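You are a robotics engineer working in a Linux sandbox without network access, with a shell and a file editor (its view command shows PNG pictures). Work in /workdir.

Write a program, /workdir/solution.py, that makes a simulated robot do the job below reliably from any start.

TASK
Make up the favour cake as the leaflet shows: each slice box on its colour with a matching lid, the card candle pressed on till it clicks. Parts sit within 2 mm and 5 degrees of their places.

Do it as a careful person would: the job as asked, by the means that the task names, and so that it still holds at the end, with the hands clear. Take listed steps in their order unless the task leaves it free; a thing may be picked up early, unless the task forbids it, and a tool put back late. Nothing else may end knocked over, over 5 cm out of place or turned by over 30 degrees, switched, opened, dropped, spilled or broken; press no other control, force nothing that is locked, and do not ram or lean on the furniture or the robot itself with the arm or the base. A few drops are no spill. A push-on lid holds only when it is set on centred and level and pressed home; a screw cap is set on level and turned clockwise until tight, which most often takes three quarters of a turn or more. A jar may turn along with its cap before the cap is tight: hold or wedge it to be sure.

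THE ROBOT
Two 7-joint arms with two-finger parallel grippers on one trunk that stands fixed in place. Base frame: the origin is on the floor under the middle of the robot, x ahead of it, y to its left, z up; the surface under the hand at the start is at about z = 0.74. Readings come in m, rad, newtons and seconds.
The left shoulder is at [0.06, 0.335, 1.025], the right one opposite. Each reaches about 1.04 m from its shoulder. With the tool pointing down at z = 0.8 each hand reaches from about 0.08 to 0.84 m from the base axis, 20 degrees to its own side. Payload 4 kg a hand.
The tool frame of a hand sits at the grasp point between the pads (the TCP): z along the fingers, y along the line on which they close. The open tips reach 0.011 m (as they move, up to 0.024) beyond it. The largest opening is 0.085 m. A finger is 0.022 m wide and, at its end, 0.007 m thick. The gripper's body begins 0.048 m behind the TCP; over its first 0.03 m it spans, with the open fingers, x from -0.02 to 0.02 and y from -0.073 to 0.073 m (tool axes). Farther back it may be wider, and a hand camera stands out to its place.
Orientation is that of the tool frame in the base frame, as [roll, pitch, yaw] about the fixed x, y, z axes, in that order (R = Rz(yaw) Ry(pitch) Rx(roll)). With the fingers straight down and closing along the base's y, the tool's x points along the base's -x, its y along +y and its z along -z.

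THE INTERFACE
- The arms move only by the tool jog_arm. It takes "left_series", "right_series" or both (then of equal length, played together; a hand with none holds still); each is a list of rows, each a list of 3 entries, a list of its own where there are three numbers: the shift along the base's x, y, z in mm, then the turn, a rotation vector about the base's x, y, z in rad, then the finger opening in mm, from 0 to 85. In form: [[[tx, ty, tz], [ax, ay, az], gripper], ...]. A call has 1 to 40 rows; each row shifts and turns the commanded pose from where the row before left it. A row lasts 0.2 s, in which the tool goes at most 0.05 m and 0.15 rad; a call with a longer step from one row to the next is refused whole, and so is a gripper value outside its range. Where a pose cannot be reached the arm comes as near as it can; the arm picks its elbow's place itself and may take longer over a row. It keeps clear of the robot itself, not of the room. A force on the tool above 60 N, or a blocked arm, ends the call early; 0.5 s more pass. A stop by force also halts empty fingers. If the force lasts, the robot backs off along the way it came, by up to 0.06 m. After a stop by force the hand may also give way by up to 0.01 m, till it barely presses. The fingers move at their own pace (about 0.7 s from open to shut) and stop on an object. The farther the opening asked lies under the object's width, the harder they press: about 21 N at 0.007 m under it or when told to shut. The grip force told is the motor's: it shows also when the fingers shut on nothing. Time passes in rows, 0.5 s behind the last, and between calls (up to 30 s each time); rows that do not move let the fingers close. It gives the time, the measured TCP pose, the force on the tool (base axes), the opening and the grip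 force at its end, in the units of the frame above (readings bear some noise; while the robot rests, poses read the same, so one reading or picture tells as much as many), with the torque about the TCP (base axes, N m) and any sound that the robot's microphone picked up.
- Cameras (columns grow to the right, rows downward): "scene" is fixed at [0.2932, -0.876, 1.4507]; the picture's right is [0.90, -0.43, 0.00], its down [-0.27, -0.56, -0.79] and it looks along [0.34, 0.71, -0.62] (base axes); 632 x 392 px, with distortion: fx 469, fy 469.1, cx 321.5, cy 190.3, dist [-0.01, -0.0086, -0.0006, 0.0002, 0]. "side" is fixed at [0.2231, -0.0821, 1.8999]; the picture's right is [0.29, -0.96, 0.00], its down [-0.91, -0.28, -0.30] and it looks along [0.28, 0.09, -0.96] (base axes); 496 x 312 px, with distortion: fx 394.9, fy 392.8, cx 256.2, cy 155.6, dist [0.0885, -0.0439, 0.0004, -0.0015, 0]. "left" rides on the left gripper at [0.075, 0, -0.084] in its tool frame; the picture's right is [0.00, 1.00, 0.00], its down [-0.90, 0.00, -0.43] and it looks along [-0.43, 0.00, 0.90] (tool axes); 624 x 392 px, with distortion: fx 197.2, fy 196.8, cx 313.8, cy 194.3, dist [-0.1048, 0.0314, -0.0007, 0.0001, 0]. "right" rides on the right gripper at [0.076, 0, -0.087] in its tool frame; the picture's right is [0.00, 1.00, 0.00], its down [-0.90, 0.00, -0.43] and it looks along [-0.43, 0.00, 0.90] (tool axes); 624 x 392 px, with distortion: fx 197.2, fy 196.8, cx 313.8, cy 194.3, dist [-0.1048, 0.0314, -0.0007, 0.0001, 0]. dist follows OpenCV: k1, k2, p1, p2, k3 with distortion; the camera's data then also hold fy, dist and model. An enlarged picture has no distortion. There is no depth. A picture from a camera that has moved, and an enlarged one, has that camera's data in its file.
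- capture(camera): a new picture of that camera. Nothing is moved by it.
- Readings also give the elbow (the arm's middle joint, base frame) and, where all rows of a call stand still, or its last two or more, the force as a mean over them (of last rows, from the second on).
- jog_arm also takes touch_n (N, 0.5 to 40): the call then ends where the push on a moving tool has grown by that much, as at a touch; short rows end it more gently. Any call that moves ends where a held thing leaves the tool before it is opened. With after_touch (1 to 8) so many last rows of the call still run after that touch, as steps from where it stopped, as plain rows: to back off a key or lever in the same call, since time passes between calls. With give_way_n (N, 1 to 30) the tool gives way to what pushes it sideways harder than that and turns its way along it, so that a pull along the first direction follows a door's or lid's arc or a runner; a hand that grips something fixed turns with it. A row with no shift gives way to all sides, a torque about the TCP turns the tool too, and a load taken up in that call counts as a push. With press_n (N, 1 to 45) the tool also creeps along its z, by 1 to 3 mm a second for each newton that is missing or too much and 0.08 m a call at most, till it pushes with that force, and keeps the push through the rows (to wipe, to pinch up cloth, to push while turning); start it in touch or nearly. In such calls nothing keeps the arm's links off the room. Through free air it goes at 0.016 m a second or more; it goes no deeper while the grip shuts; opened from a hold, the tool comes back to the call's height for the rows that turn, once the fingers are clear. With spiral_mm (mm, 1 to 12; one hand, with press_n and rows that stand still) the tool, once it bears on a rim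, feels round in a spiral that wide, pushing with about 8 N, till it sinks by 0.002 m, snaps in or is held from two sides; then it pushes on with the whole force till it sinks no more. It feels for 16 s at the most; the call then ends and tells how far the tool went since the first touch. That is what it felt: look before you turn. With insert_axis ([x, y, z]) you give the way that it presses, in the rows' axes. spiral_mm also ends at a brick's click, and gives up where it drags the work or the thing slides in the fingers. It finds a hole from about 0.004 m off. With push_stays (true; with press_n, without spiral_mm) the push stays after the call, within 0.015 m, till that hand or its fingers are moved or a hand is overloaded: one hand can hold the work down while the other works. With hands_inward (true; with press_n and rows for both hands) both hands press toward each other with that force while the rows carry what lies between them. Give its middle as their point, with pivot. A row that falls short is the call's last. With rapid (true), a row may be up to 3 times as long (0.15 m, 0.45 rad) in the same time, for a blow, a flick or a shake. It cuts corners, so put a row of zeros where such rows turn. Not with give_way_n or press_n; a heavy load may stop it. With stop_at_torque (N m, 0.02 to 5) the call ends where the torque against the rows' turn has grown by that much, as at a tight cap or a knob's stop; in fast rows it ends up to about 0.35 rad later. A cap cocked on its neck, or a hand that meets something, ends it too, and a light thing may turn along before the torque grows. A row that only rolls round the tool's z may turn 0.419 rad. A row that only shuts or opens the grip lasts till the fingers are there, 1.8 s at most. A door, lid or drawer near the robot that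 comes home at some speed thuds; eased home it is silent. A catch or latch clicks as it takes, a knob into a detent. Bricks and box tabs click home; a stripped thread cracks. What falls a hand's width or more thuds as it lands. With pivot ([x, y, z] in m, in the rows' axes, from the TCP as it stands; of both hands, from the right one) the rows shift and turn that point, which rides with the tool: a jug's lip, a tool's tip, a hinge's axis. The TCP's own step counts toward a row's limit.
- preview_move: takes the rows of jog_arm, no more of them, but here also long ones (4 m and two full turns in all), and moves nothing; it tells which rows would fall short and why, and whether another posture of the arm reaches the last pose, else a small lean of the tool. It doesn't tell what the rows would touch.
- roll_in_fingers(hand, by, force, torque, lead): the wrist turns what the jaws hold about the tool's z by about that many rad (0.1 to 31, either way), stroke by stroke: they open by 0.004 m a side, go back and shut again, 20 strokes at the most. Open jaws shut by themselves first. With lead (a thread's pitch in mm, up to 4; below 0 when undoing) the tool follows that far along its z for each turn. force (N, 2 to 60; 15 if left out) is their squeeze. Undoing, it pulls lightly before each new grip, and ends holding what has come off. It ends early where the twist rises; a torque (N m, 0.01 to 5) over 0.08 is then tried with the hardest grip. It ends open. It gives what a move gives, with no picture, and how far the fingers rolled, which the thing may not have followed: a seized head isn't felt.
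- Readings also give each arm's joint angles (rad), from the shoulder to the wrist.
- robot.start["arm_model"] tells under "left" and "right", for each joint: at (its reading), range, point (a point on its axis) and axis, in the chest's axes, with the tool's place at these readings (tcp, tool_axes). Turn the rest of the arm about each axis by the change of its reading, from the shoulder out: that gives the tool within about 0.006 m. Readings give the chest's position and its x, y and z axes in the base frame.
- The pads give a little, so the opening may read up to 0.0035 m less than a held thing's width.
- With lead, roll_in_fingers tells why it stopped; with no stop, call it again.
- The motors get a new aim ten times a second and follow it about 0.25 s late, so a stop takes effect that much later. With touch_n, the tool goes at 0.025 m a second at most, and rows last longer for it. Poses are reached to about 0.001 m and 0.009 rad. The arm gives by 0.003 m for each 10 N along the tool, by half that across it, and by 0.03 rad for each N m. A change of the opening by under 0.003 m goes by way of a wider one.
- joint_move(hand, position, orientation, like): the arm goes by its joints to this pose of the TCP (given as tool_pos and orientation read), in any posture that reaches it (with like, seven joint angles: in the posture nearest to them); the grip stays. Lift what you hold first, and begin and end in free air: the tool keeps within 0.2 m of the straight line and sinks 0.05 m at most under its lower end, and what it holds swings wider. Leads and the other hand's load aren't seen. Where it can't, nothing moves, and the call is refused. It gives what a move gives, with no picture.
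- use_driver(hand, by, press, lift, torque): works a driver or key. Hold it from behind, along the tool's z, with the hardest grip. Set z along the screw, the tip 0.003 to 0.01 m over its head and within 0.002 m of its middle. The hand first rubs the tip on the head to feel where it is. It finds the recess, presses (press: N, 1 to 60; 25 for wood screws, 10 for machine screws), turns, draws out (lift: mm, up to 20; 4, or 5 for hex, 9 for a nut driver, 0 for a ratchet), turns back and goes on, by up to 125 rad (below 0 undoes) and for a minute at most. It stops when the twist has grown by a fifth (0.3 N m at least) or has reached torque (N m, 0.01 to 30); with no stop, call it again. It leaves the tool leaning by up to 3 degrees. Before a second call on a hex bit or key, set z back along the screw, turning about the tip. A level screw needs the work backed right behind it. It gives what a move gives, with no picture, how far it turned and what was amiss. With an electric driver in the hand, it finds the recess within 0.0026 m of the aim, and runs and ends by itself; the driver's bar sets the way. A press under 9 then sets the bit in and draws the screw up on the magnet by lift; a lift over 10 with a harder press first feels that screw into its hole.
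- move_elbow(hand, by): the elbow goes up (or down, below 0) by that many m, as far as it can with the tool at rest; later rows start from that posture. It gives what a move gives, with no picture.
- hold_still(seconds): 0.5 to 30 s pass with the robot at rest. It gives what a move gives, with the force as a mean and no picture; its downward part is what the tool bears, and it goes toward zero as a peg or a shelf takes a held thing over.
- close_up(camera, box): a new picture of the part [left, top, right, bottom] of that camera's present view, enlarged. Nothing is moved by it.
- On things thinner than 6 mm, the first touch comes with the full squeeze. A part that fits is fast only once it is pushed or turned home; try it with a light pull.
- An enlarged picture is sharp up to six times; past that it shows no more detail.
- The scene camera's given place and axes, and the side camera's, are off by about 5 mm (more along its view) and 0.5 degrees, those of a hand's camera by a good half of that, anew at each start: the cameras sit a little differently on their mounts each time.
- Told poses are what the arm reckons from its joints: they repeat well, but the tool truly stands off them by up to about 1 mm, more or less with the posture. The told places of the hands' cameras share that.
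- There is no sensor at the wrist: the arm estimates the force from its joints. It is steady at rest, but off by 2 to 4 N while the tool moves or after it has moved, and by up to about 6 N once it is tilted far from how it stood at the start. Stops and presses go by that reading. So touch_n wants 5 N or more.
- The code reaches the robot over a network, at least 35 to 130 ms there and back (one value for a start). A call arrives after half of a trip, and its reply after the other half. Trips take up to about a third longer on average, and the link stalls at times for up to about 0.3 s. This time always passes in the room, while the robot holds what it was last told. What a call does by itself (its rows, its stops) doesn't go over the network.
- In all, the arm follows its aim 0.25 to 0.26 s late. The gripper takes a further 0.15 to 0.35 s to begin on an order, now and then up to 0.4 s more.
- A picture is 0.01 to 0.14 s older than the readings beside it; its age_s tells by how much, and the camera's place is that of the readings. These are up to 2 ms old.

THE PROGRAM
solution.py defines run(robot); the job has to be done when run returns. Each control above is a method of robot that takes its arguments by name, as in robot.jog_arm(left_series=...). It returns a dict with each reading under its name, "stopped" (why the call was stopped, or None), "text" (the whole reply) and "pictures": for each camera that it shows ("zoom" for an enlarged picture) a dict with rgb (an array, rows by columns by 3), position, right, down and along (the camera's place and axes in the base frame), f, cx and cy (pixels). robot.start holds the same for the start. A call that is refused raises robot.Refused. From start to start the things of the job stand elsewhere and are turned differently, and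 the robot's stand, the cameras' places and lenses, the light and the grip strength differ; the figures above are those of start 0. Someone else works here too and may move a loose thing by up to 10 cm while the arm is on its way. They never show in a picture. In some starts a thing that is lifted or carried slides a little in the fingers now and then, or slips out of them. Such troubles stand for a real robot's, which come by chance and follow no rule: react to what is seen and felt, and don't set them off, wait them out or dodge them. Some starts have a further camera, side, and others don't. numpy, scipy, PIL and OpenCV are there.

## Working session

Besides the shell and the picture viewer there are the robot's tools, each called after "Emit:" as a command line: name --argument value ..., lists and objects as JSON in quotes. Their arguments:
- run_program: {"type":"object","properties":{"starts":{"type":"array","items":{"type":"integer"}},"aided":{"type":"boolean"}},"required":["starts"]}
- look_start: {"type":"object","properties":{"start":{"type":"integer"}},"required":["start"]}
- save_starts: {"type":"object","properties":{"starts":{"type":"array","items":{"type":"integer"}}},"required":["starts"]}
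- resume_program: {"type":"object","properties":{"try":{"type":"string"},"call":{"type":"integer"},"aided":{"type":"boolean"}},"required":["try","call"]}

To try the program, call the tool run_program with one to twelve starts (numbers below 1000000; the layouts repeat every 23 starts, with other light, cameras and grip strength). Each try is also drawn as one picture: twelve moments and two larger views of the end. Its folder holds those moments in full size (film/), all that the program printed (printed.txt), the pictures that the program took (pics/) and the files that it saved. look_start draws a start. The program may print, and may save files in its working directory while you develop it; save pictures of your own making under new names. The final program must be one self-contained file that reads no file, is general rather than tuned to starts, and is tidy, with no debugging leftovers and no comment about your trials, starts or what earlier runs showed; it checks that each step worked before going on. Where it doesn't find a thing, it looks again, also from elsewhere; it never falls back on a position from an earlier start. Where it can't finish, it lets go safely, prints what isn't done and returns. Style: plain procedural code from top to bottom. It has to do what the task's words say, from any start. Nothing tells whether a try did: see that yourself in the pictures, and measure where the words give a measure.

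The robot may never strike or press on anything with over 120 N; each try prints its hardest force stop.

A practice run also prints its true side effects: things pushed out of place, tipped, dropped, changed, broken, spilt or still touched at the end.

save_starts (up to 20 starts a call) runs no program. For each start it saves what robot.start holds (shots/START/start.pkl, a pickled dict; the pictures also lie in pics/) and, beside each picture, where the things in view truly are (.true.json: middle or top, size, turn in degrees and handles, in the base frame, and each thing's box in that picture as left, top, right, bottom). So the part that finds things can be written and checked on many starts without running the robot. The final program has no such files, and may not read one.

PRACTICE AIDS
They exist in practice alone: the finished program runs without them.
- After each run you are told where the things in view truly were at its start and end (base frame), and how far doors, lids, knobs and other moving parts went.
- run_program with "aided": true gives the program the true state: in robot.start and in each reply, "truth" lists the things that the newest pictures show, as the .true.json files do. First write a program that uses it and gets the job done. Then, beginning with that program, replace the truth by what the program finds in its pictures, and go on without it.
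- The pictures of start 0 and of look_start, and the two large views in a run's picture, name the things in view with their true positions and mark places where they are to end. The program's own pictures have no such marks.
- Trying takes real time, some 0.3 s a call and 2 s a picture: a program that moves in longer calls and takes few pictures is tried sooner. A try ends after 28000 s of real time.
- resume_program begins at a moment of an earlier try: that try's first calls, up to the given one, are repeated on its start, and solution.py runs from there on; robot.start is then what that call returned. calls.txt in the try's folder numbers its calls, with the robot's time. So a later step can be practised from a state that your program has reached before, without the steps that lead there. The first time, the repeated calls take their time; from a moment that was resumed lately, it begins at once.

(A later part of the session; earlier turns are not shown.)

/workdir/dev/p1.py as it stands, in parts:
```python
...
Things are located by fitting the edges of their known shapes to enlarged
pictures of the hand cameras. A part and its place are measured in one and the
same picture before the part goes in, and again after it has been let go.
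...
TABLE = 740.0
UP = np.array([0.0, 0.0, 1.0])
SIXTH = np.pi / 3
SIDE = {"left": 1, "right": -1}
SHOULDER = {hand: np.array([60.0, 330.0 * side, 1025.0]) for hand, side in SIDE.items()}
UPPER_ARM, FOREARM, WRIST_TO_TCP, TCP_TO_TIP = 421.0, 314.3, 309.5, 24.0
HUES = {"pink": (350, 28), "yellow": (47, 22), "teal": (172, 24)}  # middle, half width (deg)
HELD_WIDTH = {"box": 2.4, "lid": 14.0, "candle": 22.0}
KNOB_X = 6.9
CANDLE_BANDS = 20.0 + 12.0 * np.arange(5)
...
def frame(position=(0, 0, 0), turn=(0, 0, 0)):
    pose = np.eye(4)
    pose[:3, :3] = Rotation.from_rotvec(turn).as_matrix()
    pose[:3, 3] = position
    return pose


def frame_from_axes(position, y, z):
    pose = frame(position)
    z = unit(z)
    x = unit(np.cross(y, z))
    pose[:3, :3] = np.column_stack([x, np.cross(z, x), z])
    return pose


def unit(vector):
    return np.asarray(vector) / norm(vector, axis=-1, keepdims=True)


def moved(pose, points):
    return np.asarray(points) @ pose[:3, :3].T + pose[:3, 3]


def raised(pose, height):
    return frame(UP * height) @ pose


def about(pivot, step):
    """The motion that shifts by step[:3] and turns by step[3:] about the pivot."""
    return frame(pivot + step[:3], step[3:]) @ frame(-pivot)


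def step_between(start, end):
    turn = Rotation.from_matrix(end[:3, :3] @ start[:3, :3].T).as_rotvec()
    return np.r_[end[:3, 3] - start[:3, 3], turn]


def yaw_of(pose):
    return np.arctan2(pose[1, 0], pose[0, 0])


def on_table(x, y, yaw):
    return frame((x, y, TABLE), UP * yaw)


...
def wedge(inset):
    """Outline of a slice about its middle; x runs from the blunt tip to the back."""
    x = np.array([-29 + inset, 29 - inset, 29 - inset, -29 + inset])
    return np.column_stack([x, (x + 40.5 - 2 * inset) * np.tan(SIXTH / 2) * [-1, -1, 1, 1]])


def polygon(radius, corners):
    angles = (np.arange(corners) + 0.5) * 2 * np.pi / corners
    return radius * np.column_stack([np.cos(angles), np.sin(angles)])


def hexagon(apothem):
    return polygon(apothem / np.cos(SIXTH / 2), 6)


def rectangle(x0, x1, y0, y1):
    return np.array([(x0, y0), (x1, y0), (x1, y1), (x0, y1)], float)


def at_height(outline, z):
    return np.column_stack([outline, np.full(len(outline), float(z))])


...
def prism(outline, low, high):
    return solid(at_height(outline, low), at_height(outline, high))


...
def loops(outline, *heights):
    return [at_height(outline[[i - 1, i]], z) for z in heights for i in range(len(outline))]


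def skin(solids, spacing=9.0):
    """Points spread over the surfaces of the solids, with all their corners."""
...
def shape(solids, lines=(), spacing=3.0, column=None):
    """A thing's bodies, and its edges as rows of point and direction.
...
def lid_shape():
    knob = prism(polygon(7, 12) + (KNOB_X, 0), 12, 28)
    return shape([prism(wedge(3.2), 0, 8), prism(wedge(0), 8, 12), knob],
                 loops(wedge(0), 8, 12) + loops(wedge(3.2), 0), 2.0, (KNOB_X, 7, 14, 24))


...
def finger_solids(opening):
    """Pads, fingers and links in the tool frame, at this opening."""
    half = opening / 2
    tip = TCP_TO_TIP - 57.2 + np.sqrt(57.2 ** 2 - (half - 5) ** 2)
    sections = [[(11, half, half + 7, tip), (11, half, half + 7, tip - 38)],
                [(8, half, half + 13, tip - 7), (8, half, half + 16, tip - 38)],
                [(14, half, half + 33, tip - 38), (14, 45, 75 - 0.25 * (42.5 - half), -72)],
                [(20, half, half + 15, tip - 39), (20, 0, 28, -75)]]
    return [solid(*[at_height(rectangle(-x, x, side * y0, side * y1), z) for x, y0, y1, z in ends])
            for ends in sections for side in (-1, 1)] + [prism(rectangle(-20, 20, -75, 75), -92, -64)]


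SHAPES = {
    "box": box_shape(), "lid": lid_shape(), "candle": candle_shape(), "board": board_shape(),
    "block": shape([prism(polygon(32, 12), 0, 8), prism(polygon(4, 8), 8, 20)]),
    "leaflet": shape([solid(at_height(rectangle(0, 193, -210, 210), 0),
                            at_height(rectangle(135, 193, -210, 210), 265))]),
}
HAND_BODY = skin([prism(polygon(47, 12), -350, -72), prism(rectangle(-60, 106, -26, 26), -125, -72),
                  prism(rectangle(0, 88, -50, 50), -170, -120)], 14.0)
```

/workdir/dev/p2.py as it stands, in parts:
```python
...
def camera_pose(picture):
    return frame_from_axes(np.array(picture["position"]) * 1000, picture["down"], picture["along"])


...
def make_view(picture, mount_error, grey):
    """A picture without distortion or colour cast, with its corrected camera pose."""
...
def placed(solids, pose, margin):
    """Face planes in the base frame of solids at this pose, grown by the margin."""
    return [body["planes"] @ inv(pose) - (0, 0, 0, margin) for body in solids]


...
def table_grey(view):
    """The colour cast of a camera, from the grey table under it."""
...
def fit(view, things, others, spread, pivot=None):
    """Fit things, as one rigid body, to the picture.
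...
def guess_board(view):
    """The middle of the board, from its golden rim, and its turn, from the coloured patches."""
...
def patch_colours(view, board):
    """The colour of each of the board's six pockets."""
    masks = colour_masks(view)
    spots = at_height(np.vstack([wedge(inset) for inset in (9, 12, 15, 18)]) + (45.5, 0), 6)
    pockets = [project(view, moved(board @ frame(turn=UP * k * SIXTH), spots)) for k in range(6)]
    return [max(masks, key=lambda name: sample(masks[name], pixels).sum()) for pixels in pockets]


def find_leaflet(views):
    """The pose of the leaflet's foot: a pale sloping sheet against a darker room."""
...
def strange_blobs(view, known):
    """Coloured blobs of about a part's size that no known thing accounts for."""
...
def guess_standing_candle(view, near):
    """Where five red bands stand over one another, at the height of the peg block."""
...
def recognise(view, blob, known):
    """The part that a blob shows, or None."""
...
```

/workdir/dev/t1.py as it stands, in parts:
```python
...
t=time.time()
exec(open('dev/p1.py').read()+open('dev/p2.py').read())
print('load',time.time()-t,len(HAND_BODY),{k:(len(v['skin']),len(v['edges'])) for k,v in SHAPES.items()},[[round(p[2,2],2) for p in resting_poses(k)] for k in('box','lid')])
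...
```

View /workdir/out/a.png

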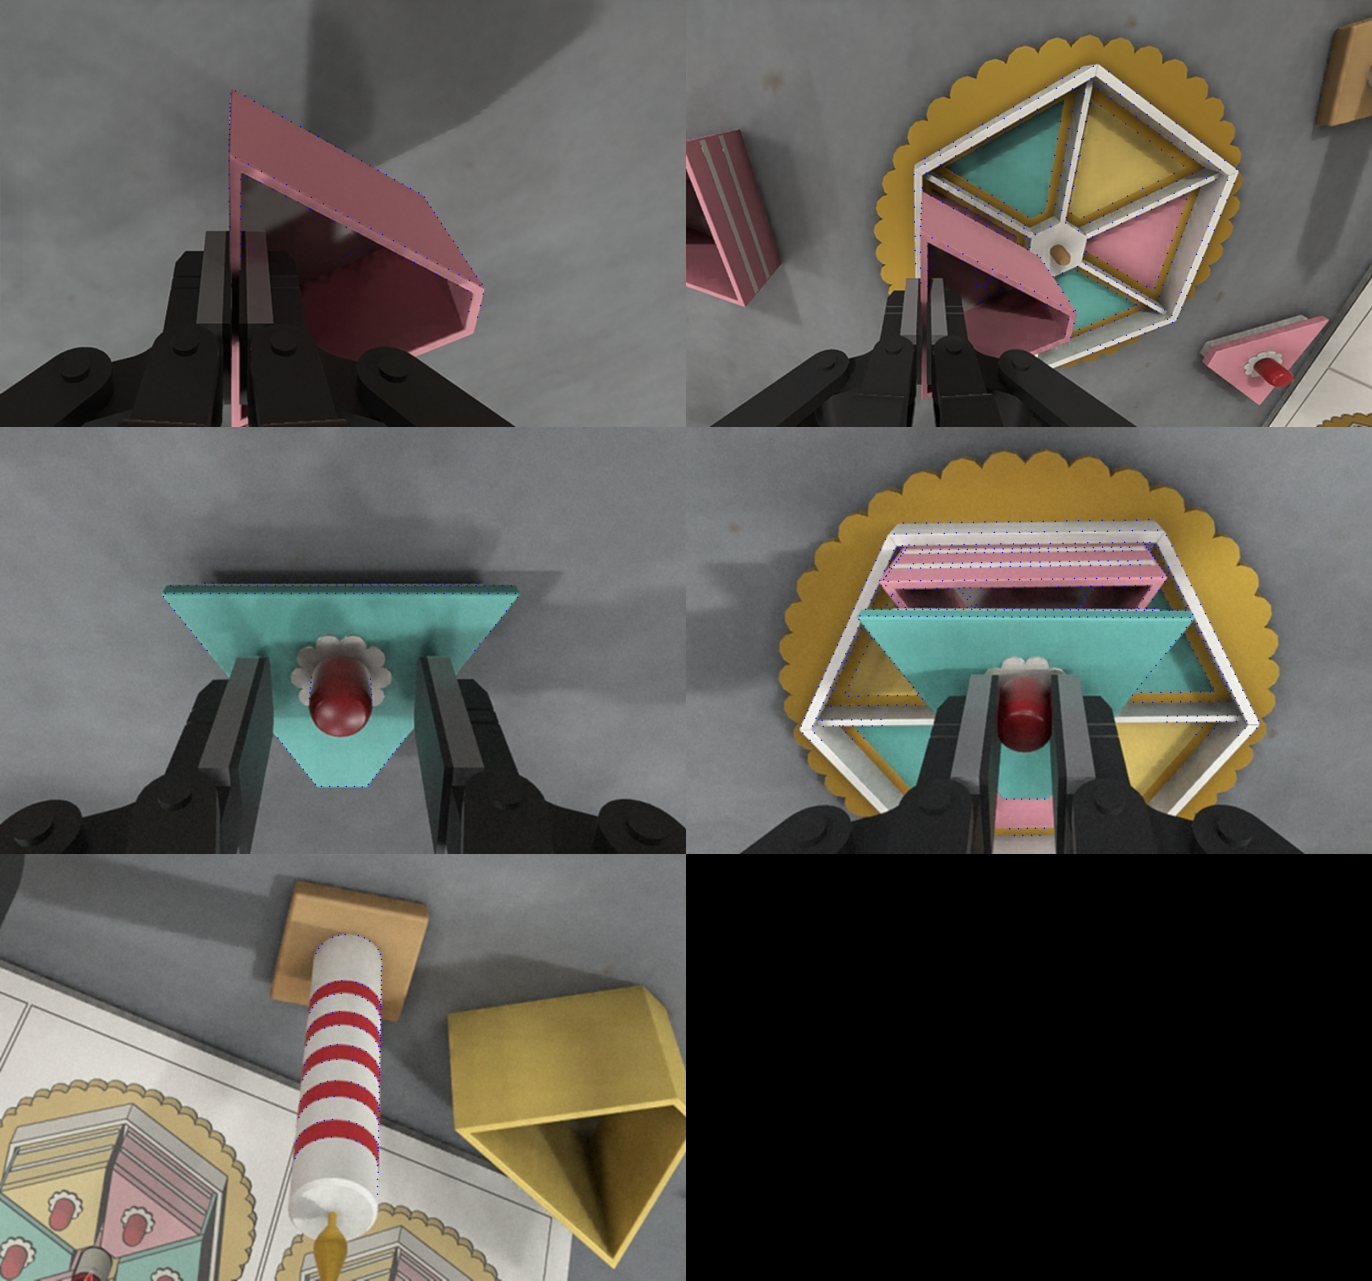

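View /workdir/out/b.png

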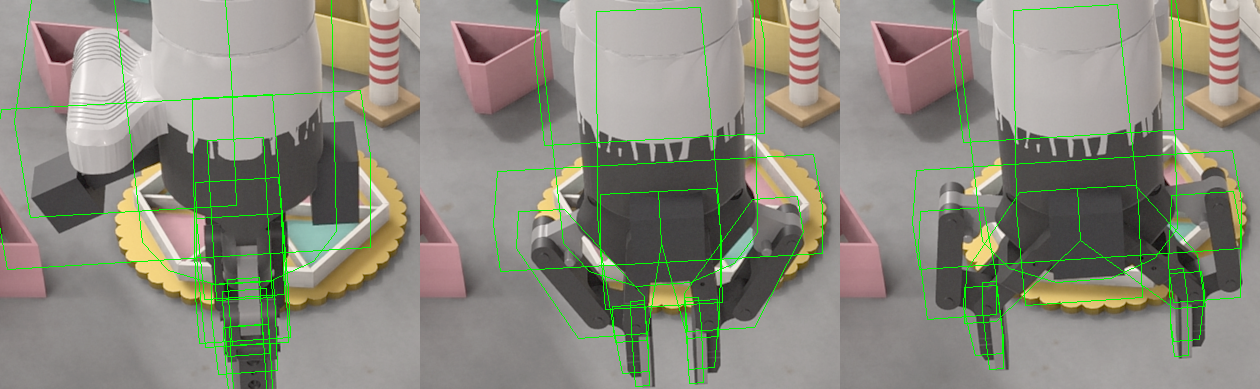

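```bash
cd /workdir; python3 - <<'E'
s=open('dev/p1.py').read()
s=s.replace('''    knob = prism(polygon(7, 12) + (KNOB_X, 0), 12, 28)
    return shape([prism(wedge(3.2), 0, 8), prism(wedge(0), 8, 12), knob],
                 loops(wedge(0), 8, 12) + loops(wedge(3.2), 0), 2.0, (KNOB_X, 7, 14, 24))''','''    plug, plate, knob = wedge(2.9), wedge(0), polygon(7, 12) + (KNOB_X, 0)
    solids = [prism(plug, 0, PLUG), prism(plate, PLUG, PLATE), prism(knob, PLATE, 28)]
    return shape(solids, loops(plate, PLUG, PLATE) + loops(plug, 0), 2.0, (KNOB_X, 7, 14, 24))''')
s=s.replace("KNOB_X = 6.9","PLUG, PLATE, KNOB_X = 7.5, 11.7, 6.9  # a lid: top of its plug and plate, place of its knob")
s=s.replace('''            for ends in sections for side in (-1, 1)] + [prism(rectangle(-20, 20, -75, 75), -92, -64)]''','''            for ends in sections for side in (-1, 1)]''')
s=s.replace('''(14, 45, 75 - 0.25 * (42.5 - half), -72)],''','''(14, 45, knuckle, tip - 86)],
                [(14, 0, knuckle, tip - 86), (20, 0, knuckle, -95)],''')
s=s.replace("    half = opening / 2\n","    half, knuckle = opening / 2, 65 + opening / 9\n")
open('dev/p1.py','w').write(s)
E
cat > dev/p3.py <<'E'
# ---------------------------------------------------------------- reach and clearance

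def tool_pose(reading, hand):
    turn = Rotation.from_euler("xyz", reading[hand + "_orientation"]).as_rotvec()
    return frame(np.array(reading[hand + "_tool_pos"]) * 1000, turn)


def arm_line(hand, poses):
    """Length and direction of the line from shoulder to wrist, and the way up from it."""
    line = poses[..., :3, 3] - WRIST_TO_TCP * poses[..., :3, 2] - SHOULDER[hand]
    way = unit(line)
    return norm(line, axis=-1), way, unit(UP - way * way[..., 2:])


def strain(hand, poses):
    """How near to its limits the arm is at these poses, elbow up; over 100 is out of reach."""
    length, way, upward = arm_line(hand, poses)
    bend = np.arccos(np.clip((length ** 2 + FOREARM ** 2 - UPPER_ARM ** 2)
                             / (2 * length * FOREARM), -1, 1))[..., None]
    forearm = np.einsum("...i,...ij->...j", way * np.cos(bend) - upward * np.sin(bend),
                        poses[..., :3, :3])
    pitch = np.arccos(np.clip(forearm[..., 2], -1, 1))
    roll = abs(np.arctan2(forearm[..., 1], forearm[..., 0]))
    excess = np.maximum([(length - 690) / 33, (360 - length) / 80, (roll - 1.9) / 0.7,
                         (pitch - 1.55) / 0.35, (0.55 - pitch) / 0.3], 0)
    return (excess ** 2).sum(0) + 100 * (excess.max(0) > 1)


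def hand_skin(opening):
    return np.vstack([skin(finger_solids(opening)), HAND_BODY])


def clearance(points, things):
    """The least room between the points and the table or the things."""
    room = points[:, 2].min() - TABLE
    for thing in things:
        form = SHAPES[thing["kind"]]
        local, corners = moved(inv(thing["pose"]), points), form["hull"]["corners"]
        local = local[((local > corners.min(0) - 40) & (local < corners.max(0) + 40)).all(1)]
        doubt = {"leaflet": 12, "candle": 3}.get(thing["kind"], 0)
        for body in form["solids"] if len(local) else []:
            planes = body["planes"]
            room = min(room, (local @ planes[:, :3].T + planes[:, 3]).max(1).min() - doubt)
    return room


def besides(world, *excluded):
    return [thing for thing in world["things"] if not any(thing is other for other in excluded)]


# ---------------------------------------------------------------- moving

def stance_of(hand, pose):
    """A pose as wrist x and y, TCP height, lean and roll: a line between two stays in reach."""
    wrist = pose[:3, 3] - WRIST_TO_TCP * pose[:3, 2]
    outward = (wrist - SHOULDER[hand]) * (1, 1, 0)
    roll = np.arctan2(outward @ pose[:3, 1], outward @ pose[:3, 0])
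    return np.r_[wrist[:2], pose[2, 3], pose[:2, 2], roll]


def pose_of(hand, stance):
    z = np.r_[stance[3:5], -np.sqrt(1 - stance[3:5] @ stance[3:5])]
    across = unit(np.cross(z, np.r_[stance[:2] - SHOULDER[hand][:2], 0]))
    y = np.cos(stance[5]) * across + np.sin(stance[5]) * np.cross(across, z)
    return frame_from_axes(np.r_[stance[:2] + WRIST_TO_TCP * z[:2], stance[2]], y, z)


def stance_now(world, hand):
    stance = stance_of(hand, world["tool"][hand])
    last_joint = -SIDE[hand] * world["reading"][hand + "_joint angles"][6]
    stance[5] += 2 * np.pi * round((last_joint - stance[5]) / (2 * np.pi))
    return stance


def sweep(hand, start, end, pace):
    """Poses, one for each row, that ease from one stance to another."""
    coarse = [pose_of(hand, stance) for stance in np.linspace(start, end, 9)]
    steps = np.array([step_between(a, b) for a, b in zip(coarse, coarse[1:])])
    rows = 8 * max(norm(steps[:, :3], axis=1).max() / pace, norm(steps[:, 3:], axis=1).max() / 0.135)
    shares = np.cumsum(np.r_[0.5, np.ones(int(rows)), 0.5, 0.15])
    return [pose_of(hand, start + (end - start) * t) for t in shares / shares[-1] if rows > 0.02]


def note(world, reading):
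    world["reading"] = reading
    world["tool"] = {hand: tool_pose(reading, hand) for hand in SIDE}
    return reading


def play(world, hand, poses, **options):
    """Run through poses, one a row. Returns whether nothing stopped the hand on its way."""
    previous = [world["tool"][hand]] + poses[:-1]
    steps = [step_between(a, b) for a, b in zip(previous, poses)]
    rows = [[step[:3].tolist(), step[3:].tolist(), world["opening"][hand]] for step in steps]
    for first in range(0, len(rows), 40):
        series = {hand + "_series": rows[first:first + 40]}
        reading = note(world, world["robot"].jog_arm(**series, **options))
        if reading["stopped"] or hand + " hand out of reach" in reading["text"]:
            return False
    return True


def straight(world, hand, goal, pace=25.0, **options):
    start = world["tool"][hand]
    step = step_between(start, goal)
    rows = int(max(norm(step[:3]) / pace, norm(step[3:]) / 0.1)) + 1
    poses = [about(start[:3, 3], step * (i + 1) / rows) @ start for i in range(rows)]
    return play(world, hand, poses + poses[-1:], **options)


def settle(world, hand, goal, points, tolerance):
    """Nudge the hand till these points of the tool frame lie, sideways, where they should."""
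    for _ in range(6):
        miss = (moved(goal, points) - moved(world["tool"][hand], points)) * (1, 1, 0.3)
        if norm(miss, axis=1).max() < tolerance:
            return
        straight(world, hand, goal)


def set_opening(world, hand, opening):
    world["opening"][hand] = opening
    play(world, hand, [world["tool"][hand]])


def width_of(world, hand):
    return world["reading"][hand + "_width"] * 1000


def lift_elbow(world, hand):
    """Bring a sagging elbow back up, to the posture that reach is planned for."""
    _, way, upward = arm_line(hand, world["tool"][hand])
    elbow = np.array(world["reading"][hand + "_elbow"]) * 1000 - SHOULDER[hand]
    elbow -= way * (way @ elbow)
    rise = norm(elbow) * upward[2] - elbow[2]
    if unit(elbow) @ upward < np.cos(0.45) and rise > 5:
        note(world, world["robot"].move_elbow(hand=hand, by=float(np.clip(rise, 10, 250)) / 1000))


def plan_route(world, hand, goal, points):
    """Up, across and down to the goal, clear of everything known and of anything box-high."""
    start, end = stance_now(world, hand), stance_of(hand, goal)
    things = besides(world, world["held"])
    pace = 30.0 if world["held"] else 45.0

    def room(poses):
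        return min([clearance(moved(pose, points), things) for pose in poses], default=np.inf)

    least = min(8.0, room([world["tool"][hand], goal]) - 1)
    for height in min(start[2], end[2]) + np.r_[0:120:15, 120:300:30]:
        first, last = [np.r_[s[:2], max(s[2], height), s[3:]] for s in (start, end)]
        drawn_in = [np.r_[min(s[0], 480.0), s[1:3], 0, 0, s[5]] for s in (first, last)]
        for stops in [[first, last]] + [[first, *drawn_in, last]] * int(height > TABLE + 200):
            across = [pose for a, b in zip(stops, stops[1:]) for pose in sweep(hand, a, b, pace)]
            low = min([moved(pose, points)[:, 2].min() for pose in across], default=np.inf)
            up, down = sweep(hand, start, first, pace), sweep(hand, last, end, pace)
            if low > TABLE + 54 and room(across) > 12 and room(up + down) > least:
                return up + across + down + [goal]
    raise RuntimeError("no free way for the %s hand" % hand)


def travel(world, hand, goal, opening=None):
    """Take the hand, with what it holds, through free air to the goal."""
    if world["active"] not in (None, hand):
        park(world, world["active"])
    world["active"] = hand
    if opening is not None:
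        world["opening"][hand] = opening
    points = hand_skin(max(width_of(world, hand), world["opening"][hand]))
    if world["held"]:
        points = np.vstack([points, moved(world["in_hand"], SHAPES[world["held"]["kind"]]["skin"])])
    for _ in range(4):
        arrived = play(world, hand, plan_route(world, hand, goal, points))
        check_held(world, hand)
        lift_elbow(world, hand)
        if arrived:
            return
    raise RuntimeError("the %s hand did not get where it was sent" % hand)


def park(world, hand):
    roll = np.clip(stance_now(world, hand)[5], -1.5, 1.5)
    travel(world, hand, pose_of(hand, np.array([380, 560 * SIDE[hand], TABLE + 300, 0, 0, roll])))
    world["active"] = None


def check_held(world, hand):
    """Keep track of the held part, and notice when it has left the fingers."""
    part = world["held"]
    if part:
        part["pose"] = world["tool"][hand] @ world["in_hand"]
        if width_of(world, hand) < 0.4 * HELD_WIDTH[part["kind"]]:
            forget(world, part)
            raise RuntimeError("the %s slipped out of the fingers" % name_of(part))


def forget(world, part):
    world.update(things=besides(world, part), held=None, last_seen=part["pose"][:3, 3])


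def name_of(part):
    return "candle" if part["kind"] == "candle" else "%s %s" % (part["colour"], part["kind"])


# ---------------------------------------------------------------- looking

def look(world, hand, points=None):
    """A view from the hand's camera, enlarged round these points if there are any."""
    camera = world["cameras"][hand]
    if points is None:
        picture = world["robot"].capture(camera=hand)["pictures"][hand]
    else:
        seen = moved(inv(world["tool"][hand] @ camera["mount"] @ camera["error"]), points)
        slopes = np.clip(seen / np.maximum(seen[:, 2:], 1.0), -1.7, 1.7)
        pixels = cv2.projectPoints(slopes, np.zeros(3), np.zeros(3), camera["lens"], camera["dist"])[0]
        low = np.clip(pixels.min((0, 1)), 0, camera["size"] - 40)
        high = np.clip(pixels.max((0, 1)), low + 40, camera["size"])
        box = [int(value) for value in (*low, *high)]
        picture = world["robot"].close_up(camera=hand, box=box)["pictures"]["zoom"]
    world["tool"][hand] = camera_pose(picture) @ inv(camera["mount"])
    view = make_view(picture, camera["error"], camera["grey"])
    view["fingers"] = placed(finger_solids(width_of(world, hand)), world["tool"][hand], 1.0)
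    return view


def around(middle, radius):
    """Points that frame what lies on the table within this radius."""
    ring = polygon(radius, 12) + middle[:2]
    return np.vstack([at_height(ring, TABLE), at_height(ring, TABLE + 30)])


def corners_of(things, margin=0.0):
    corners = np.vstack([moved(thing["pose"], SHAPES[thing["kind"]]["hull"]["corners"])
                         for thing in things])
    return np.vstack([corners + margin * way for way in np.vstack([np.eye(3), -np.eye(3)])])


def go_to_see(world, hand, point, distance, roll=None, sight=(-0.3, 0.0, 1.0)):
    """Bring the empty hand to where its camera has the point along this line of sight."""
    outward = unit((point - SHOULDER[hand])[:2])
    roll = stance_now(world, hand)[5] if roll is None else roll
    target = world["cameras"][hand]["mount"][:3, 3] + distance * unit(sight)
    options = []
    for lean in np.arange(0, 0.55, 0.06):
        for turn in np.arange(-2.4, 2.5, 0.3):
            pose = pose_of(hand, np.r_[point, lean * outward, turn])
            pose[:3, 3] += point - moved(pose, target)
            options.append((strain(hand, pose) + 3 * lean + abs(turn - roll), pose))
    points = hand_skin(85)
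    for cost, pose in sorted(options, key=lambda option: option[0]):
        if cost < 100 and clearance(moved(pose, points), world["things"]) > 20:
            return travel(world, hand, pose, 85)
    raise RuntimeError("the %s hand has no view of %s" % (hand, point.round()))


def overview(world, hand, x, y, roll):
    """A wide view from high up; y and roll count toward the hand's own side."""
    stance = np.array([x, y * SIDE[hand], TABLE + 290, 0, 0, roll * SIDE[hand]])
    travel(world, hand, pose_of(hand, stance), 85)
    return look(world, hand)


def cake(world):
    return [world["board"]] + [thing for thing in world["things"] if thing.get("seat")]


def refit(world, view, things, spread, least=0.5, pivot=None):
    """Move things to where this view shows them. Returns whether it does show them."""
    motion, share = fit(view, things, besides(world, *things), spread, pivot)
    if share > least:
        for thing in things:
            thing["pose"] = motion @ thing["pose"]
    return share > least


def find_board(world, hand):
    """Find the board, and the leaflet that the hands must keep clear of."""
    views = []
    for x, y, roll in ((580, 130, -1.6), (600, -100, 1.6), (500, 0, 0.0), (640, 220, -1.6)):
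        view = overview(world, hand, x, y, roll)
        views.append(view)
        board = {"kind": "board", "pose": guess_board(view)}
        if world["board"] is None and board["pose"] is not None:
            close = look(world, hand, corners_of([board], 15))
            if refit(world, close, [board], (5, 5, 7, 0.01, 0.01, 0.06), 0.6):
                colours = patch_colours(close, board["pose"])
                if sorted(colours) == sorted(2 * list(HUES)):
                    world.update(board=board, colours=colours, things=[board])
        leaflet = find_leaflet(views) if world["board"] and len(views) > 1 else None
        if leaflet is not None:
            return world["things"].append({"kind": "leaflet", "pose": leaflet})
    if world["board"] is None:
        raise RuntimeError("the cake board was not found")


def calibrate(world, hand):
    """Measure how the camera really sits on the hand, from views of the board all round."""
    board, camera = world["board"], world["cameras"][hand]
    sightings = []
    way = np.copysign(1, stance_now(world, hand)[5])
    for roll, aside, distance in ((2.3, 0.3, 290), (0.8, -0.3, 270), (-0.8, 0.3, 270), (-2.3, -0.3, 290)):
        go_to_see(world, hand, board["pose"][:3, 3], distance, way * roll, (-0.3, aside, 1))
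        view = look(world, hand, corners_of([board], 5))
        if not refit(world, view, [board], (5, 5, 7, 0.012, 0.012, 0.03), 0.6):
            raise RuntimeError("the board is not where it was")
        sightings.append((world["tool"][hand] @ camera["mount"], inv(view["pose"]) @ board["pose"]))

    def misfit(values):
        error, level = frame(values[:3], values[3:6]), on_table(*values[6:])
        steps = [step_between(level, told @ error @ seen) for told, seen in sightings]
        return np.r_[np.ravel(steps / np.repeat([0.4, 0.002], 3)),
                     values[:6] / (3, 3, 7, 0.006, 0.006, 0.006)]

    start = np.r_[np.zeros(6), board["pose"][:2, 3], yaw_of(board["pose"])]
    result = least_squares(misfit, start, x_scale="jac")
    if abs(result.fun).max() > 6:
        raise RuntimeError("the views of the board do not agree")
    camera.update(error=frame(result.x[:3], result.x[3:6]), calibrated=True)
    board["pose"] = on_table(*result.x[6:])


def count(world, kind, colour=None):
    return sum(thing["kind"] == kind and colour in (None, thing.get("colour"))
               for thing in world["things"])


def scan(world, hand, view):
    """Enlarge each unexplained blob of a wide view, and record the parts that they show."""
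    tried = []
    for _ in range(14):
        blobs = [blob for blob in strange_blobs(view, world["things"])
                 if norm((blob["middle"] - view["pose"][:3, 3])[:2]) < 470
                 and all(norm(blob["middle"] - middle) > 25 for middle in tried)
                 and (count(world, "box", blob["colour"]) + count(world, "lid", blob["colour"]) < 4
                      or not count(world, "candle"))]
        if not blobs:
            return
        middle = min((blob["middle"] for blob in blobs), key=lambda p: norm(p - view["pose"][:3, 3]))
        tried.append(middle)
        close = look(world, hand, np.vstack([around(middle, 65), middle + 70 * UP]))
        candle = {"kind": "candle", "colour": None}
        candle["pose"] = None if count(world, "candle") else guess_standing_candle(close, middle)
        if candle["pose"] is not None and refit(world, close, [candle], (2, 2, 1, 0.01, 0.01, 0.01), 0.6):
            block = {"kind": "block", "pose": raised(candle["pose"], -8)}
            world["things"] += [candle, block]
        for blob in strange_blobs(close, world["things"]):
            if norm(blob["middle"] - middle) < 45:
                part = recognise(close, blob, world["things"])
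                world["things"] += [part] if part else []


E
cat > dev/p4.py <<'E'
# ---------------------------------------------------------------- planning a transfer

def grasp_pose(tip, closing, way, lean):
    """A tool pose that leans from straight down toward a way, with its fingertips at tip."""
    z = np.sin(lean) * way - np.cos(lean) * UP
    return frame_from_axes(tip - TCP_TO_TIP * z, closing, z)


def grasps_of(kind):
    """Tool poses in a part's frame, with their costs.

    A box is pinched by one wall, a lid is taken by its knob, the candle near its top.
    """
    poses, costs = [], []
    if kind == "box":
        outline = at_height(wedge(HELD_WIDTH["box"] / 2), 0)
        holds = [((outline[i] + outline[i + 1]) / 2, sign * unit(outline[i + 1] - outline[i]),
                  0.0 if i == 1 else 0.6) for i in range(3) for sign in (-1, 1)]
    else:
        middle = np.array([KNOB_X if kind == "lid" else 0.0, 0, 0])
        holds = [(middle, way, 0.0) for way in at_height(polygon(1, 24), 0)]
    for middle, way, cost in holds:
        for lean in np.radians(np.arange(-52, 53, 4)):
            rise = 11 * abs(np.sin(lean))
            if kind == "box":
                depth = 25 - 7 * abs(lean)
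                tip = middle + way * depth * np.tan(lean) / 2 + UP * (45 - depth + rise)
            elif kind == "lid":
                shift = np.sign(lean) * 11 * (np.cos(lean) - 1 + abs(lean))
                tip = middle + way * shift + UP * (PLATE + 2 + rise)
            else:
                tip = middle + 16 * (way * np.sin(lean) - UP * np.cos(lean)) + UP * 69
            poses.append(grasp_pose(tip, np.cross(UP, way), way, lean))
            costs.append(cost + 1.5 * abs(lean) + 3 * lean ** 2)
    return np.array(poses), np.array(costs)


def grasp_room(world, part, pose, grasp):
    """The room for the open hand at this grasp of a part that is at this pose."""
    points = moved(pose @ grasp, OPEN_HANDS[part["kind"]])
    return clearance(points, besides(world, part))


def best_grasp(world, part, source, targets):
    """The cheapest (cost, hand, grasp, target) that takes the part from source to a target."""
    grasps, costs = GRASPS[part["kind"]]
    options = []
    for hand in SIDE:
        taking = costs + strain(hand, source @ grasps) + 100 * ((source @ grasps)[:, 2, 2] > -0.5)
        for target in targets:
            total = taking + strain(hand, target @ grasps) + 0.4 * (hand != world["active"])
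            options += [(total[i], hand, grasps[i], target) for i in np.flatnonzero(total < 100)]
    best = (np.inf, None, None, None)
    for cost, hand, grasp, target in sorted(options, key=lambda option: option[0])[:400]:
        if cost >= best[0]:
            break
        room = min(grasp_room(world, part, pose, grasp) for pose in (source, target))
        cost += max(0.0, 8 - room) / 5
        if room > 2 and cost < best[0]:
            best = (cost, hand, grasp, target)
    return best


def seat_poses(world, seat):
    """The poses in which a part sits at this seat, given as (kind, pocket)."""
    kind, pocket = seat
    board = world["board"]["pose"]
    if kind == "candle":
        return [board @ frame(16 * UP, UP * k * np.pi / 12) for k in range(24)]
    if kind == "lid":
        box = next(thing for thing in cake(world) if thing.get("seat") == ("box", pocket))
        return [box["pose"] @ frame(UP * (45 - PLUG))]
    return [board @ frame(turn=UP * pocket * SIXTH) @ frame((45.5, 0, 6))]


def free_spots(world, part):
    """A few places on the bare table, among the things, where a part can be set down."""
    things = [thing for thing in besides(world, part) if thing["kind"] != "leaflet"]
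    used = ConvexHull(world["used"]).equations
    spots = np.mgrid[400:720:20, -460:461:20].reshape(2, -1).T
    spots = spots[(spots @ used[:, :2].T + used[:, 2]).max(1) < 0]
    room = np.min([norm(spots - thing["pose"][:2, 3], axis=1)
                   - {"board": 105, "candle": 70}.get(thing["kind"], 45) for thing in things], axis=0)
    cost = norm(spots - part["pose"][:2, 3], axis=1) / 3 + abs(spots[:, 0] - 520)
    cost += 10 * np.maximum(0, 75 - room)
    chosen = []
    for spot in spots[cost.argsort()][:np.count_nonzero(room > 50)]:
        if all(norm(spot - other) > 120 for other in chosen):
            chosen.append(spot)
    return chosen[:5]


def plan_transfer(world, part, seat):
    """(cost, hand, grasp, stop): stop is a place on the table for a change of grip, or None."""
    seats = seat_poses(world, seat)
    best = best_grasp(world, part, part["pose"], seats)[:3] + (None,)
    if best[0] > REGRIP_COST + 1 and part["kind"] != "candle":
        for spot in free_spots(world, part):
            for yaw in np.arange(12) * np.pi / 6:
                stop = on_table(*spot, yaw)
                cost, hand, grasp, _ = best_grasp(world, part, part["pose"], [stop])
                cost += REGRIP_COST + norm(spot - part["pose"][:2, 3]) / 500
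                if cost < best[0]:
                    cost += best_grasp(world, part, stop, seats)[0]
                if cost < best[0]:
                    best = (cost, hand, grasp, stop)
    return best


GRASPS = {kind: grasps_of(kind) for kind in HELD_WIDTH}
OPEN_HANDS = {kind: hand_skin(width + 18) for kind, width in HELD_WIDTH.items()}
REGRIP_COST = 4.0


# ---------------------------------------------------------------- handling a part

def backed_off(pose, distance):
    return pose @ frame((0, 0, -distance))


def pick_up(world, part, hand, grasp):
    kind = part["kind"]
    above = backed_off(part["pose"] @ grasp, 50 / max(0.65, -(part["pose"] @ grasp)[2, 2]))
    travel(world, hand, above, HELD_WIDTH[kind] + 18)
    view = look(world, hand, corners_of([part], 12))
    if not refit(world, view, [part], (3, 3, 1.5, 0.01, 0.01, 0.05), 0.6):
        forget(world, part)
        raise RuntimeError("the %s is no longer where it was" % name_of(part))
    goal = part["pose"] @ grasp
    straight(world, hand, backed_off(goal, norm(above[:3, 3] - goal[:3, 3]) - 5))
    if not straight(world, hand, goal, 5.0, touch_n=8):
        straight(world, hand, above)
        forget(world, part)
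        raise RuntimeError("the fingers met something on their way to the %s" % name_of(part))
    settle(world, hand, goal, [TCP_TO_TIP * UP], 0.8)
    set_opening(world, hand, 0)
    world.update(held=part, in_hand=inv(grasp))
    check_held(world, hand)
    straight(world, hand, raised(world["tool"][hand], 20), 5.0)
    check_held(world, hand)


def measure_in_hand(world, hand, view):
    """See how the part sits in the fingers by now."""
    part, tool = world["held"], world["tool"][hand]
    check_held(world, hand)
    pads = moved(tool, 12 * UP)
    for spread, least in (((2, 0.04), 0.7), ((5, 0.15), 0.6), ((9, 0.3), 0.55)):
        if refit(world, view, [part], np.repeat(spread, 3), least, pads):
            world["in_hand"] = inv(tool) @ part["pose"]
            return
    raise RuntimeError("the %s cannot be made out in the fingers" % name_of(part))


def measure_cake(world, view):
    for spread, least in (((1.5, 0.012), 0.6), ((6, 0.06), 0.5)):
        spread = (spread[0], spread[0], 1.0, 0.005, 0.005, spread[1])
        if refit(world, view, cake(world), spread, least):
            return
    raise RuntimeError("the board is not where it was")


def nearest_seat(world, part, seat):
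    """The part's seat; for the round candle, turned as the candle is."""
    pose = seat_poses(world, seat)[0]
    if part["kind"] == "candle":
        pose = pose @ frame(turn=UP * yaw_of(inv(pose) @ part["pose"]))
    return pose


def aim(world, hand, seat):
    """The tool pose that seats the held part, from one picture of the part and the cake."""
    part = world["held"]
    check_held(world, hand)
    seated = dict(part, pose=nearest_seat(world, part, seat))
    middle = moved(world["board"]["pose"], at_height(hexagon(60), 20 if seat[0] == "box" else 50))
    view = look(world, hand, np.vstack([corners_of([part, seated], 8), middle]))
    measure_in_hand(world, hand, view)
    measure_cake(world, view)
    return nearest_seat(world, part, seat) @ inv(world["in_hand"])


def let_go(world, hand):
    """Open the fingers a little and draw them back along their own length."""
    set_opening(world, hand, min(85.0, width_of(world, hand) + 12))
    world["held"] = None
    tool = world["tool"][hand]
    straight(world, hand, backed_off(tool, 42 / max(0.65, -tool[2, 2])), 15.0)


def set_down(world, hand, stop):
    """Stand the held part on the table."""
    part = world["held"]
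    travel(world, hand, raised(stop, 56) @ inv(world["in_hand"]))
    measure_in_hand(world, hand, look(world, hand, corners_of([part], 12)))
    straight(world, hand, raised(stop, 50) @ inv(world["in_hand"]))
    straight(world, hand, raised(stop, -1) @ inv(world["in_hand"]), 4.0, touch_n=7)
    check_held(world, hand)
    let_go(world, hand)


def insert(world, hand, seat, target):
    """Carry the held part over its seat and lower it in."""
    kind = seat[0]
    clear, lip = {"box": (58, 14), "lid": (24, PLUG), "candle": (52, 12)}[kind]
    travel(world, hand, raised(target, clear) @ inv(world["in_hand"]))
    goal = aim(world, hand, seat)
    straight(world, hand, raised(goal, clear - 4))
    straight(world, hand, raised(goal, lip + 3), 5.0, touch_n=8)
    for _ in range(5):
        goal = aim(world, hand, seat)
        foot = moved(world["in_hand"], at_height(polygon(1, 3) if kind == "candle" else wedge(3), 0))
        settle(world, hand, raised(goal, lip + 1.5), foot, 0.3)
        straight(world, hand, raised(goal, -1.0), 2.0, touch_n=6)
        check_held(world, hand)
        short = (world["tool"][hand] - goal)[2, 3]
        if short < (8 if kind == "candle" else 1.5):
            return goal
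        straight(world, hand, raised(world["tool"][hand], max(lip + 5 - short, 5)), 5.0)
    raise RuntimeError("the %s does not go in" % name_of(world["held"]))


def press_candle(world, hand, goal):
    """Press the held candle down on the peg. Returns whether it clicked."""
    for force in (10, 16, 24, 34):
        if "click" in world["reading"]["text"]:
            return True
        straight(world, hand, raised(goal, -12), 1.0, touch_n=force)
    return "click" in world["reading"]["text"]


def check_seated(world, hand, part, seat):
    """Look at a part that has been let go; if it sits right, it becomes part of the cake."""
    part["pose"] = nearest_seat(world, part, seat)
    view = look(world, hand, corners_of([part, world["board"]]))
    measure_cake(world, view)
    if not any(refit(world, view, [part], np.repeat(spread, 3), 0.6) for spread in ((1, 0.02), (4, 0.12))):
        forget(world, part)
        raise RuntimeError("the %s is not where it was put" % name_of(part))
    seated = nearest_seat(world, part, seat)
    offset = inv(seated) @ part["pose"]
    miss = step_between(np.eye(4), offset)
    if norm(miss[:2]) > 1.4 or abs(miss[2]) > 1.5 or norm(miss[3:]) > 0.06:
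        raise RuntimeError("the %s does not sit right" % name_of(part))
    part.update(seat=seat, pose=seated @ frame(miss[:3] * (1, 1, 0), UP * miss[5]))


# ---------------------------------------------------------------- the job

def loose(world, kind, colour):
    return [thing for thing in world["things"]
            if thing["kind"] == kind and thing["colour"] == colour and not thing.get("seat")]


def search(world, found):
    """Look over the table, first near where something went missing, until found() holds."""
    stations = [(hand, x, y, roll) for hand in SIDE for x, y, roll in
                ((640, 200, 1.6), (520, 380, -1.6), (480, 60, 1.6), (700, 400, -1.6),
                 (660, 60, -1.6), (600, 480, 1.6), (480, 250, 0.0))]
    stations.sort(key=lambda s: norm(world["last_seen"][:2] - (s[1], (s[2] + 50 * s[3]) * SIDE[s[0]])))
    for hand, x, y, roll in stations:
        if found():
            return
        scan(world, hand, overview(world, hand, x, y, roll))


def survey(world):
    """Find everything on the table, and calibrate both hand cameras."""
    for hand in SIDE:
        park(world, hand)
    for hand in ("right", "left"):
        if world["board"] is None:
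            find_board(world, hand)
        calibrate(world, hand)
        for x, y, roll in ((640, 200, 1.6), (560, 340, -1.6)):
            scan(world, hand, overview(world, hand, x, y, roll))
    world["last_seen"] = world["board"]["pose"][:3, 3]
    search(world, lambda: [count(world, kind) for kind in HELD_WIDTH] == [6, 6, 1])
    world["used"] = [thing["pose"][:2, 3] for thing in world["things"]]


def fill(world, seat):
    """One attempt to bring the right part to a seat, or a step nearer to it."""
    kind, pocket = seat
    colour = None if kind == "candle" else world["colours"][pocket]
    search(world, lambda: loose(world, kind, colour))
    plans = [(plan_transfer(world, part, seat), part) for part in loose(world, kind, colour)]
    plans = [plan for plan in plans if plan[0][0] < np.inf]
    if not plans:
        raise RuntimeError("no %s is in sight and in reach" % name_of({"kind": kind, "colour": colour}))
    (_, hand, grasp, stop), part = min(plans, key=lambda plan: plan[0][0])
    target = best_grasp(world, part, part["pose"], seat_poses(world, seat))[3]
    pick_up(world, part, hand, grasp)
    if stop is not None:
        return set_down(world, hand, stop)
    goal = insert(world, hand, seat, target)
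    if kind == "candle":
        press_candle(world, hand, goal)
    let_go(world, hand)
    check_seated(world, hand, part, seat)


def new_world(robot):
    world = {"robot": robot, "things": [], "board": None, "held": None, "active": None,
             "opening": {hand: 85 for hand in SIDE}, "cameras": {}}
    note(world, robot.start)
    for hand in SIDE:
        picture = robot.start["pictures"][hand]
        view = make_view(picture, np.eye(4), 1)
        view["fingers"] = placed(finger_solids(85), world["tool"][hand], 3.0)
        world["cameras"][hand] = {
            "mount": inv(world["tool"][hand]) @ view["pose"], "error": np.eye(4),
            "lens": view["lens"], "dist": np.array(picture["dist"], float),
            "size": np.array(view["rgb"].shape[1::-1]), "grey": table_grey(view)}
    return world


def run(robot):
    world = new_world(robot)
    survey(world)
    places = [seat_poses(world, ("box", pocket))[0][:3, 3] for pocket in range(6)]
    far = sorted(range(6), key=lambda pocket: -places[pocket][0])[:3]
    pockets = sorted(range(6), key=lambda k: (k not in far, -norm(places[k] - SHOULDER["left"])))
    seats = [(kind, pocket) for kind in ("box", "lid") for pocket in pockets] + [("candle", None)]
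    for seat in seats:
        for _ in range(4):
            if any(thing.get("seat") == seat for thing in world["things"]):
                break
            try:
                fill(world, seat)
            except RuntimeError as trouble:
                print(trouble)
                if world["held"]:
                    return
        else:
            return
    park(world, world["active"])
E
cat > dev/debug.py <<'E'


# ======== debug wrapper (not part of the final program)
import pickle as _pk, time as _time, builtins as _b, traceback as _tb
_LOG=open('log.txt','w'); _ST={'call':0,'t':0,'view':0}; _FITS=[]; _VIEWS={}; _SUM=[]; _CK={}
def _log(*a): _b.print('[%d %.0fs]'%(_ST['call'],_ST['t']),*a,file=_LOG,flush=True)
def print(*a): _log('PRINT',*a); _SUM.append('[%d] '%_ST['call']+' '.join(map(str,a)))
def _p(p): return None if p is None else (p[:3,3].round(1).tolist(),np.degrees(Rotation.from_matrix(p[:3,:3]).as_euler('xyz')).round(1).tolist())
class _R:
    def __init__(s,r): s.r=r; s.start=r.start; s.Refused=r.Refused
    def __getattr__(s,n):
        def f(**k):
            r=getattr(s.r,n)(**k); _ST['call']+=1; _ST['t']=r.get('time_s',_ST['t'])
            if n in('capture','close_up'):
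                _ST['pic']=list(r['pictures'].values())[0]; _ST['truth']=r.get('truth'); return r
            h=k.get('hand') or ('left' if 'left_series' in k else 'right')
            x=[l[:200] for l in r['text'].split('\n') if not l.startswith(('left_','right_','chest','time','left joints','right joints'))]
            _log('  .',n,h,len(k.get(h+'_series',[])),{a:b for a,b in k.items() if 'series' not in a and a!='hand'} or '',np.round(np.array(r[h+'_tool_pos'])*1000,1).tolist(),'F',r[h+'_contact_force'],'w',r[h+'_width'],r[h+'_grip_force'],'q',r[h+'_joint angles'][3:],('!! '+str(x)) if x else '')
            return r
        return f
def _wrap(name,before=None,after=None):
    g=globals()
    if name not in g: return
    o=g[name]
    def f(*a,**k):
        if before: before(*a,**k)
        t=_time.time(); r=o(*a,**k); t=_time.time()-t
        if after: after(r,*a,**k)
        if t>8 and name.startswith('plan'): _log('SLOW',name,round(t))
        return r
    g[name]=f
def _look(v,world,hand,*a,**k):
    v['id']=_ST['call']; pic=dict(_ST['pic']); pic['rgb']=cv2.imencode('.png',np.ascontiguousarray(pic['rgb']))[1]
    _VIEWS[v['id']]=dict(pic=pic,hand=hand,error=world['cameras'][hand]['error'],grey=world['cameras'][hand]['grey'],fingers=v['fingers'],tool=world['tool'][hand],things=[dict(t) for t in world['things']],truth=_ST['truth'])
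def _fit(r,v,things,others,spread,pivot=None):
    if _ST.get('quiet'): return
    _FITS.append(dict(view=v.get('id'),things=[dict(t) for t in things],others=[dict(t) for t in others],spread=spread,pivot=pivot,result=r))
    _log('  fit#%d'%(len(_FITS)-1),things[0]['kind'],len(things),_p(r[0]@things[0]['pose']),'share %.2f'%r[1],'moved %.1f'%norm((r[0]@things[0]['pose']-things[0]['pose'])[:3,3]))
def _seated(r,world,hand,part,seat):
    o=inv(nearest_seat(world,part,seat))@_FITS[-1]['result'][0]@_FITS[-1]['things'][0]['pose']; _log('SEATED',seat,_p(o))
def _ck(world,*a):
    _log('FILL',*a); _CK[_ST['call']]=_pk.dumps({k:v for k,v in world.items() if k!='robot'})
_wrap('look',None,_look); _wrap('fit',None,_fit); _wrap('check_seated',None,_seated); _wrap('fill',_ck)
_wrap('calibrate',None,lambda r,w,h:_log('CAL',h,_p(w['cameras'][h]['error']),_p(w['board']['pose']),w['colours'],w['cameras'][h]['grey']))
_wrap('least_squares',None,lambda r,*a,**k:_log('  residuals',r.fun.round(1).tolist()))
_wrap('find_leaflet',None,lambda r,*a:_log('LEAFLET',_p(r)))
_wrap('survey',None,lambda r,w:[_log('THING',t['kind'],t.get('colour'),_p(t['pose'])) for t in w['things']])
_wrap('plan_transfer',None,lambda r,w,p,s:_log('PLAN',name_of(p),_p(p['pose']),round(r[0],2),r[1],'lean',r[2] is not None and round(np.degrees(np.arccos(min(1,-r[2][2,2])))),'to',_p(r[3]),r[4:]))
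_wrap('pick_up',lambda w,p,h,g:_log('PICK',name_of(p),h,_p(p['pose'])))
_wrap('measure_in_hand',lambda w,h,v:_ST.update(ih=w['in_hand']),lambda r,w,h,v:_log('INHAND change',_p(inv(_ST['ih'])@w['in_hand'])))
_wrap('aim',None,lambda r,w,h,s:_log('AIM',_p(inv(nearest_seat(w,w['held'],s))@w['held']['pose']),'goal',r[:3,3].round(1)))
_run=run
def run(robot):
    t=_time.time()
    try: _run(_R(robot))
    except Exception: print(_tb.format_exc()[-700:])
    _pk.dump(dict(fits=_FITS,views=_VIEWS,ck=_CK),open('dbg.pkl','wb'))
    _b.print('\n'.join(_SUM)); _b.print('real %.0f s cpu %.0f s, %d pictures'%(_time.time()-t,_time.process_time(),len(_VIEWS)))
E
cat > dev/build.sh <<'E'
#!/bin/bash
cd /workdir; cat dev/p1.py dev/p2.py dev/p3.py dev/p4.py > dev/main.py; cp dev/main.py solution.py
[ "$1" = final ] || cat dev/debug.py >> solution.py
python3 -c "exec(open('dev/main.py').read())"
E
chmod +x dev/build.sh; dev/build.sh
```

```text
(no output)
```

Emit:
run_program --starts '[0]' --aided true

```text
start 0: the program ran to its end; ended at 27 s after 10 calls; force stops 0; side effects: none; picture: runs/007_start0/film.png
truly, at the start (base frame, m): cake board middle [0.615, -0.02, 0.754], turned -90.0 degrees; pink slice box middle [0.544, 0.192, 0.762], turned -35.0 degrees; pink slice lid middle [0.765, -0.107, 0.754], turned -96.0 degrees; yellow slice box middle [0.751, 0.163, 0.762], turned -110.0 degrees; yellow slice lid middle [0.668, -0.356, 0.754], turned 92.0 degrees; teal slice box middle [0.623, 0.343, 0.762], turned -102.0 degrees; teal slice lid middle [0.551, -0.256, 0.754], turned -83.0 degrees; pink slice box middle [0.42, 0.0, 0.762], turned -86.0 degrees; pink slice lid middle [0.355, -0.375, 0.754], turned 95.0 degrees; yellow slice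 box middle [0.4, 0.31, 0.762], turned -112.0 degrees; yellow slice lid middle [0.712, -0.253, 0.754], turned 30.0 degrees; teal slice box middle [0.75, 0.309, 0.762], turned -79.0 degrees; teal slice lid middle [0.82, -0.403, 0.754], turned 129.0 degrees; card candle middle [0.756, 0.072, 0.8], turned -73.0 degrees; peg block middle [0.756, 0.072, 0.75], turned -73.0 degrees
truly, at the end (base frame, m): cake board middle [0.615, -0.02, 0.754], turned -90.0 degrees; pink slice box middle [0.544, 0.192, 0.762], turned -35.0 degrees; pink slice lid middle [0.765, -0.107, 0.754], turned -96.0 degrees; yellow slice box middle [0.751, 0.163, 0.762], turned -110.0 degrees; yellow slice lid middle [0.668, -0.356, 0.754], turned 92.0 degrees; teal slice box middle [0.623, 0.343, 0.762], turned -102.0 degrees; teal slice lid middle [0.551, -0.256, 0.754], turned -83.0 degrees; pink slice box middle [0.42, 0.0, 0.762], turned -86.0 degrees; pink slice lid middle [0.355, -0.375, 0.754], turned 95.0 degrees; yellow slice box middle [0.4, 0.31, 0.762], turned -112.0 degrees; yellow slice lid middle [0.712, -0.253, 0.754], turned 30.0 degrees; teal slice box middle [0.75, 0.309, 0.762], turned -79.0 degrees; teal slice lid middle [0.82, -0.403, 0.754], turned 129.0 degrees; card candle middle [0.756, 0.072, 0.8], turned -73.0 degrees; peg block middle [0.756, 0.072, 0.75], turned -73.0 degrees; brass button middle [0.503, 0.69, 0.746], turned -90.0 degrees
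[10] solution.py", line 1186, in run
    survey(world)
    ~~~~~~^^^^^^^
  File "solution.py", line 1230, in f
    t=_time.time(); r=o(*a,**k); t=_time.time()-t
                      ~^^^^^^^^
  File "solution.py", line 1139, in survey
    find_board(world, hand)
    ~~~~~~~~~~^^^^^^^^^^^^^
  File "solution.py", line 795, in find_board
    view = overview(world, hand, x, y, roll)
  File "solution.py", line 774, in overview
    travel(world, hand, pose_of(hand, stance), 85)
    ~~~~~~^^^^^^^^^^^^^^^^^^^^^^^^^^^^^^^^^^^^^^^^
  File "solution.py", line 693, in travel
    raise RuntimeError("the %s hand did not get where it was sent" % hand)
RuntimeError: the right hand did not get where it was sent

real 17 s cpu 1 s, 2 pictures
```

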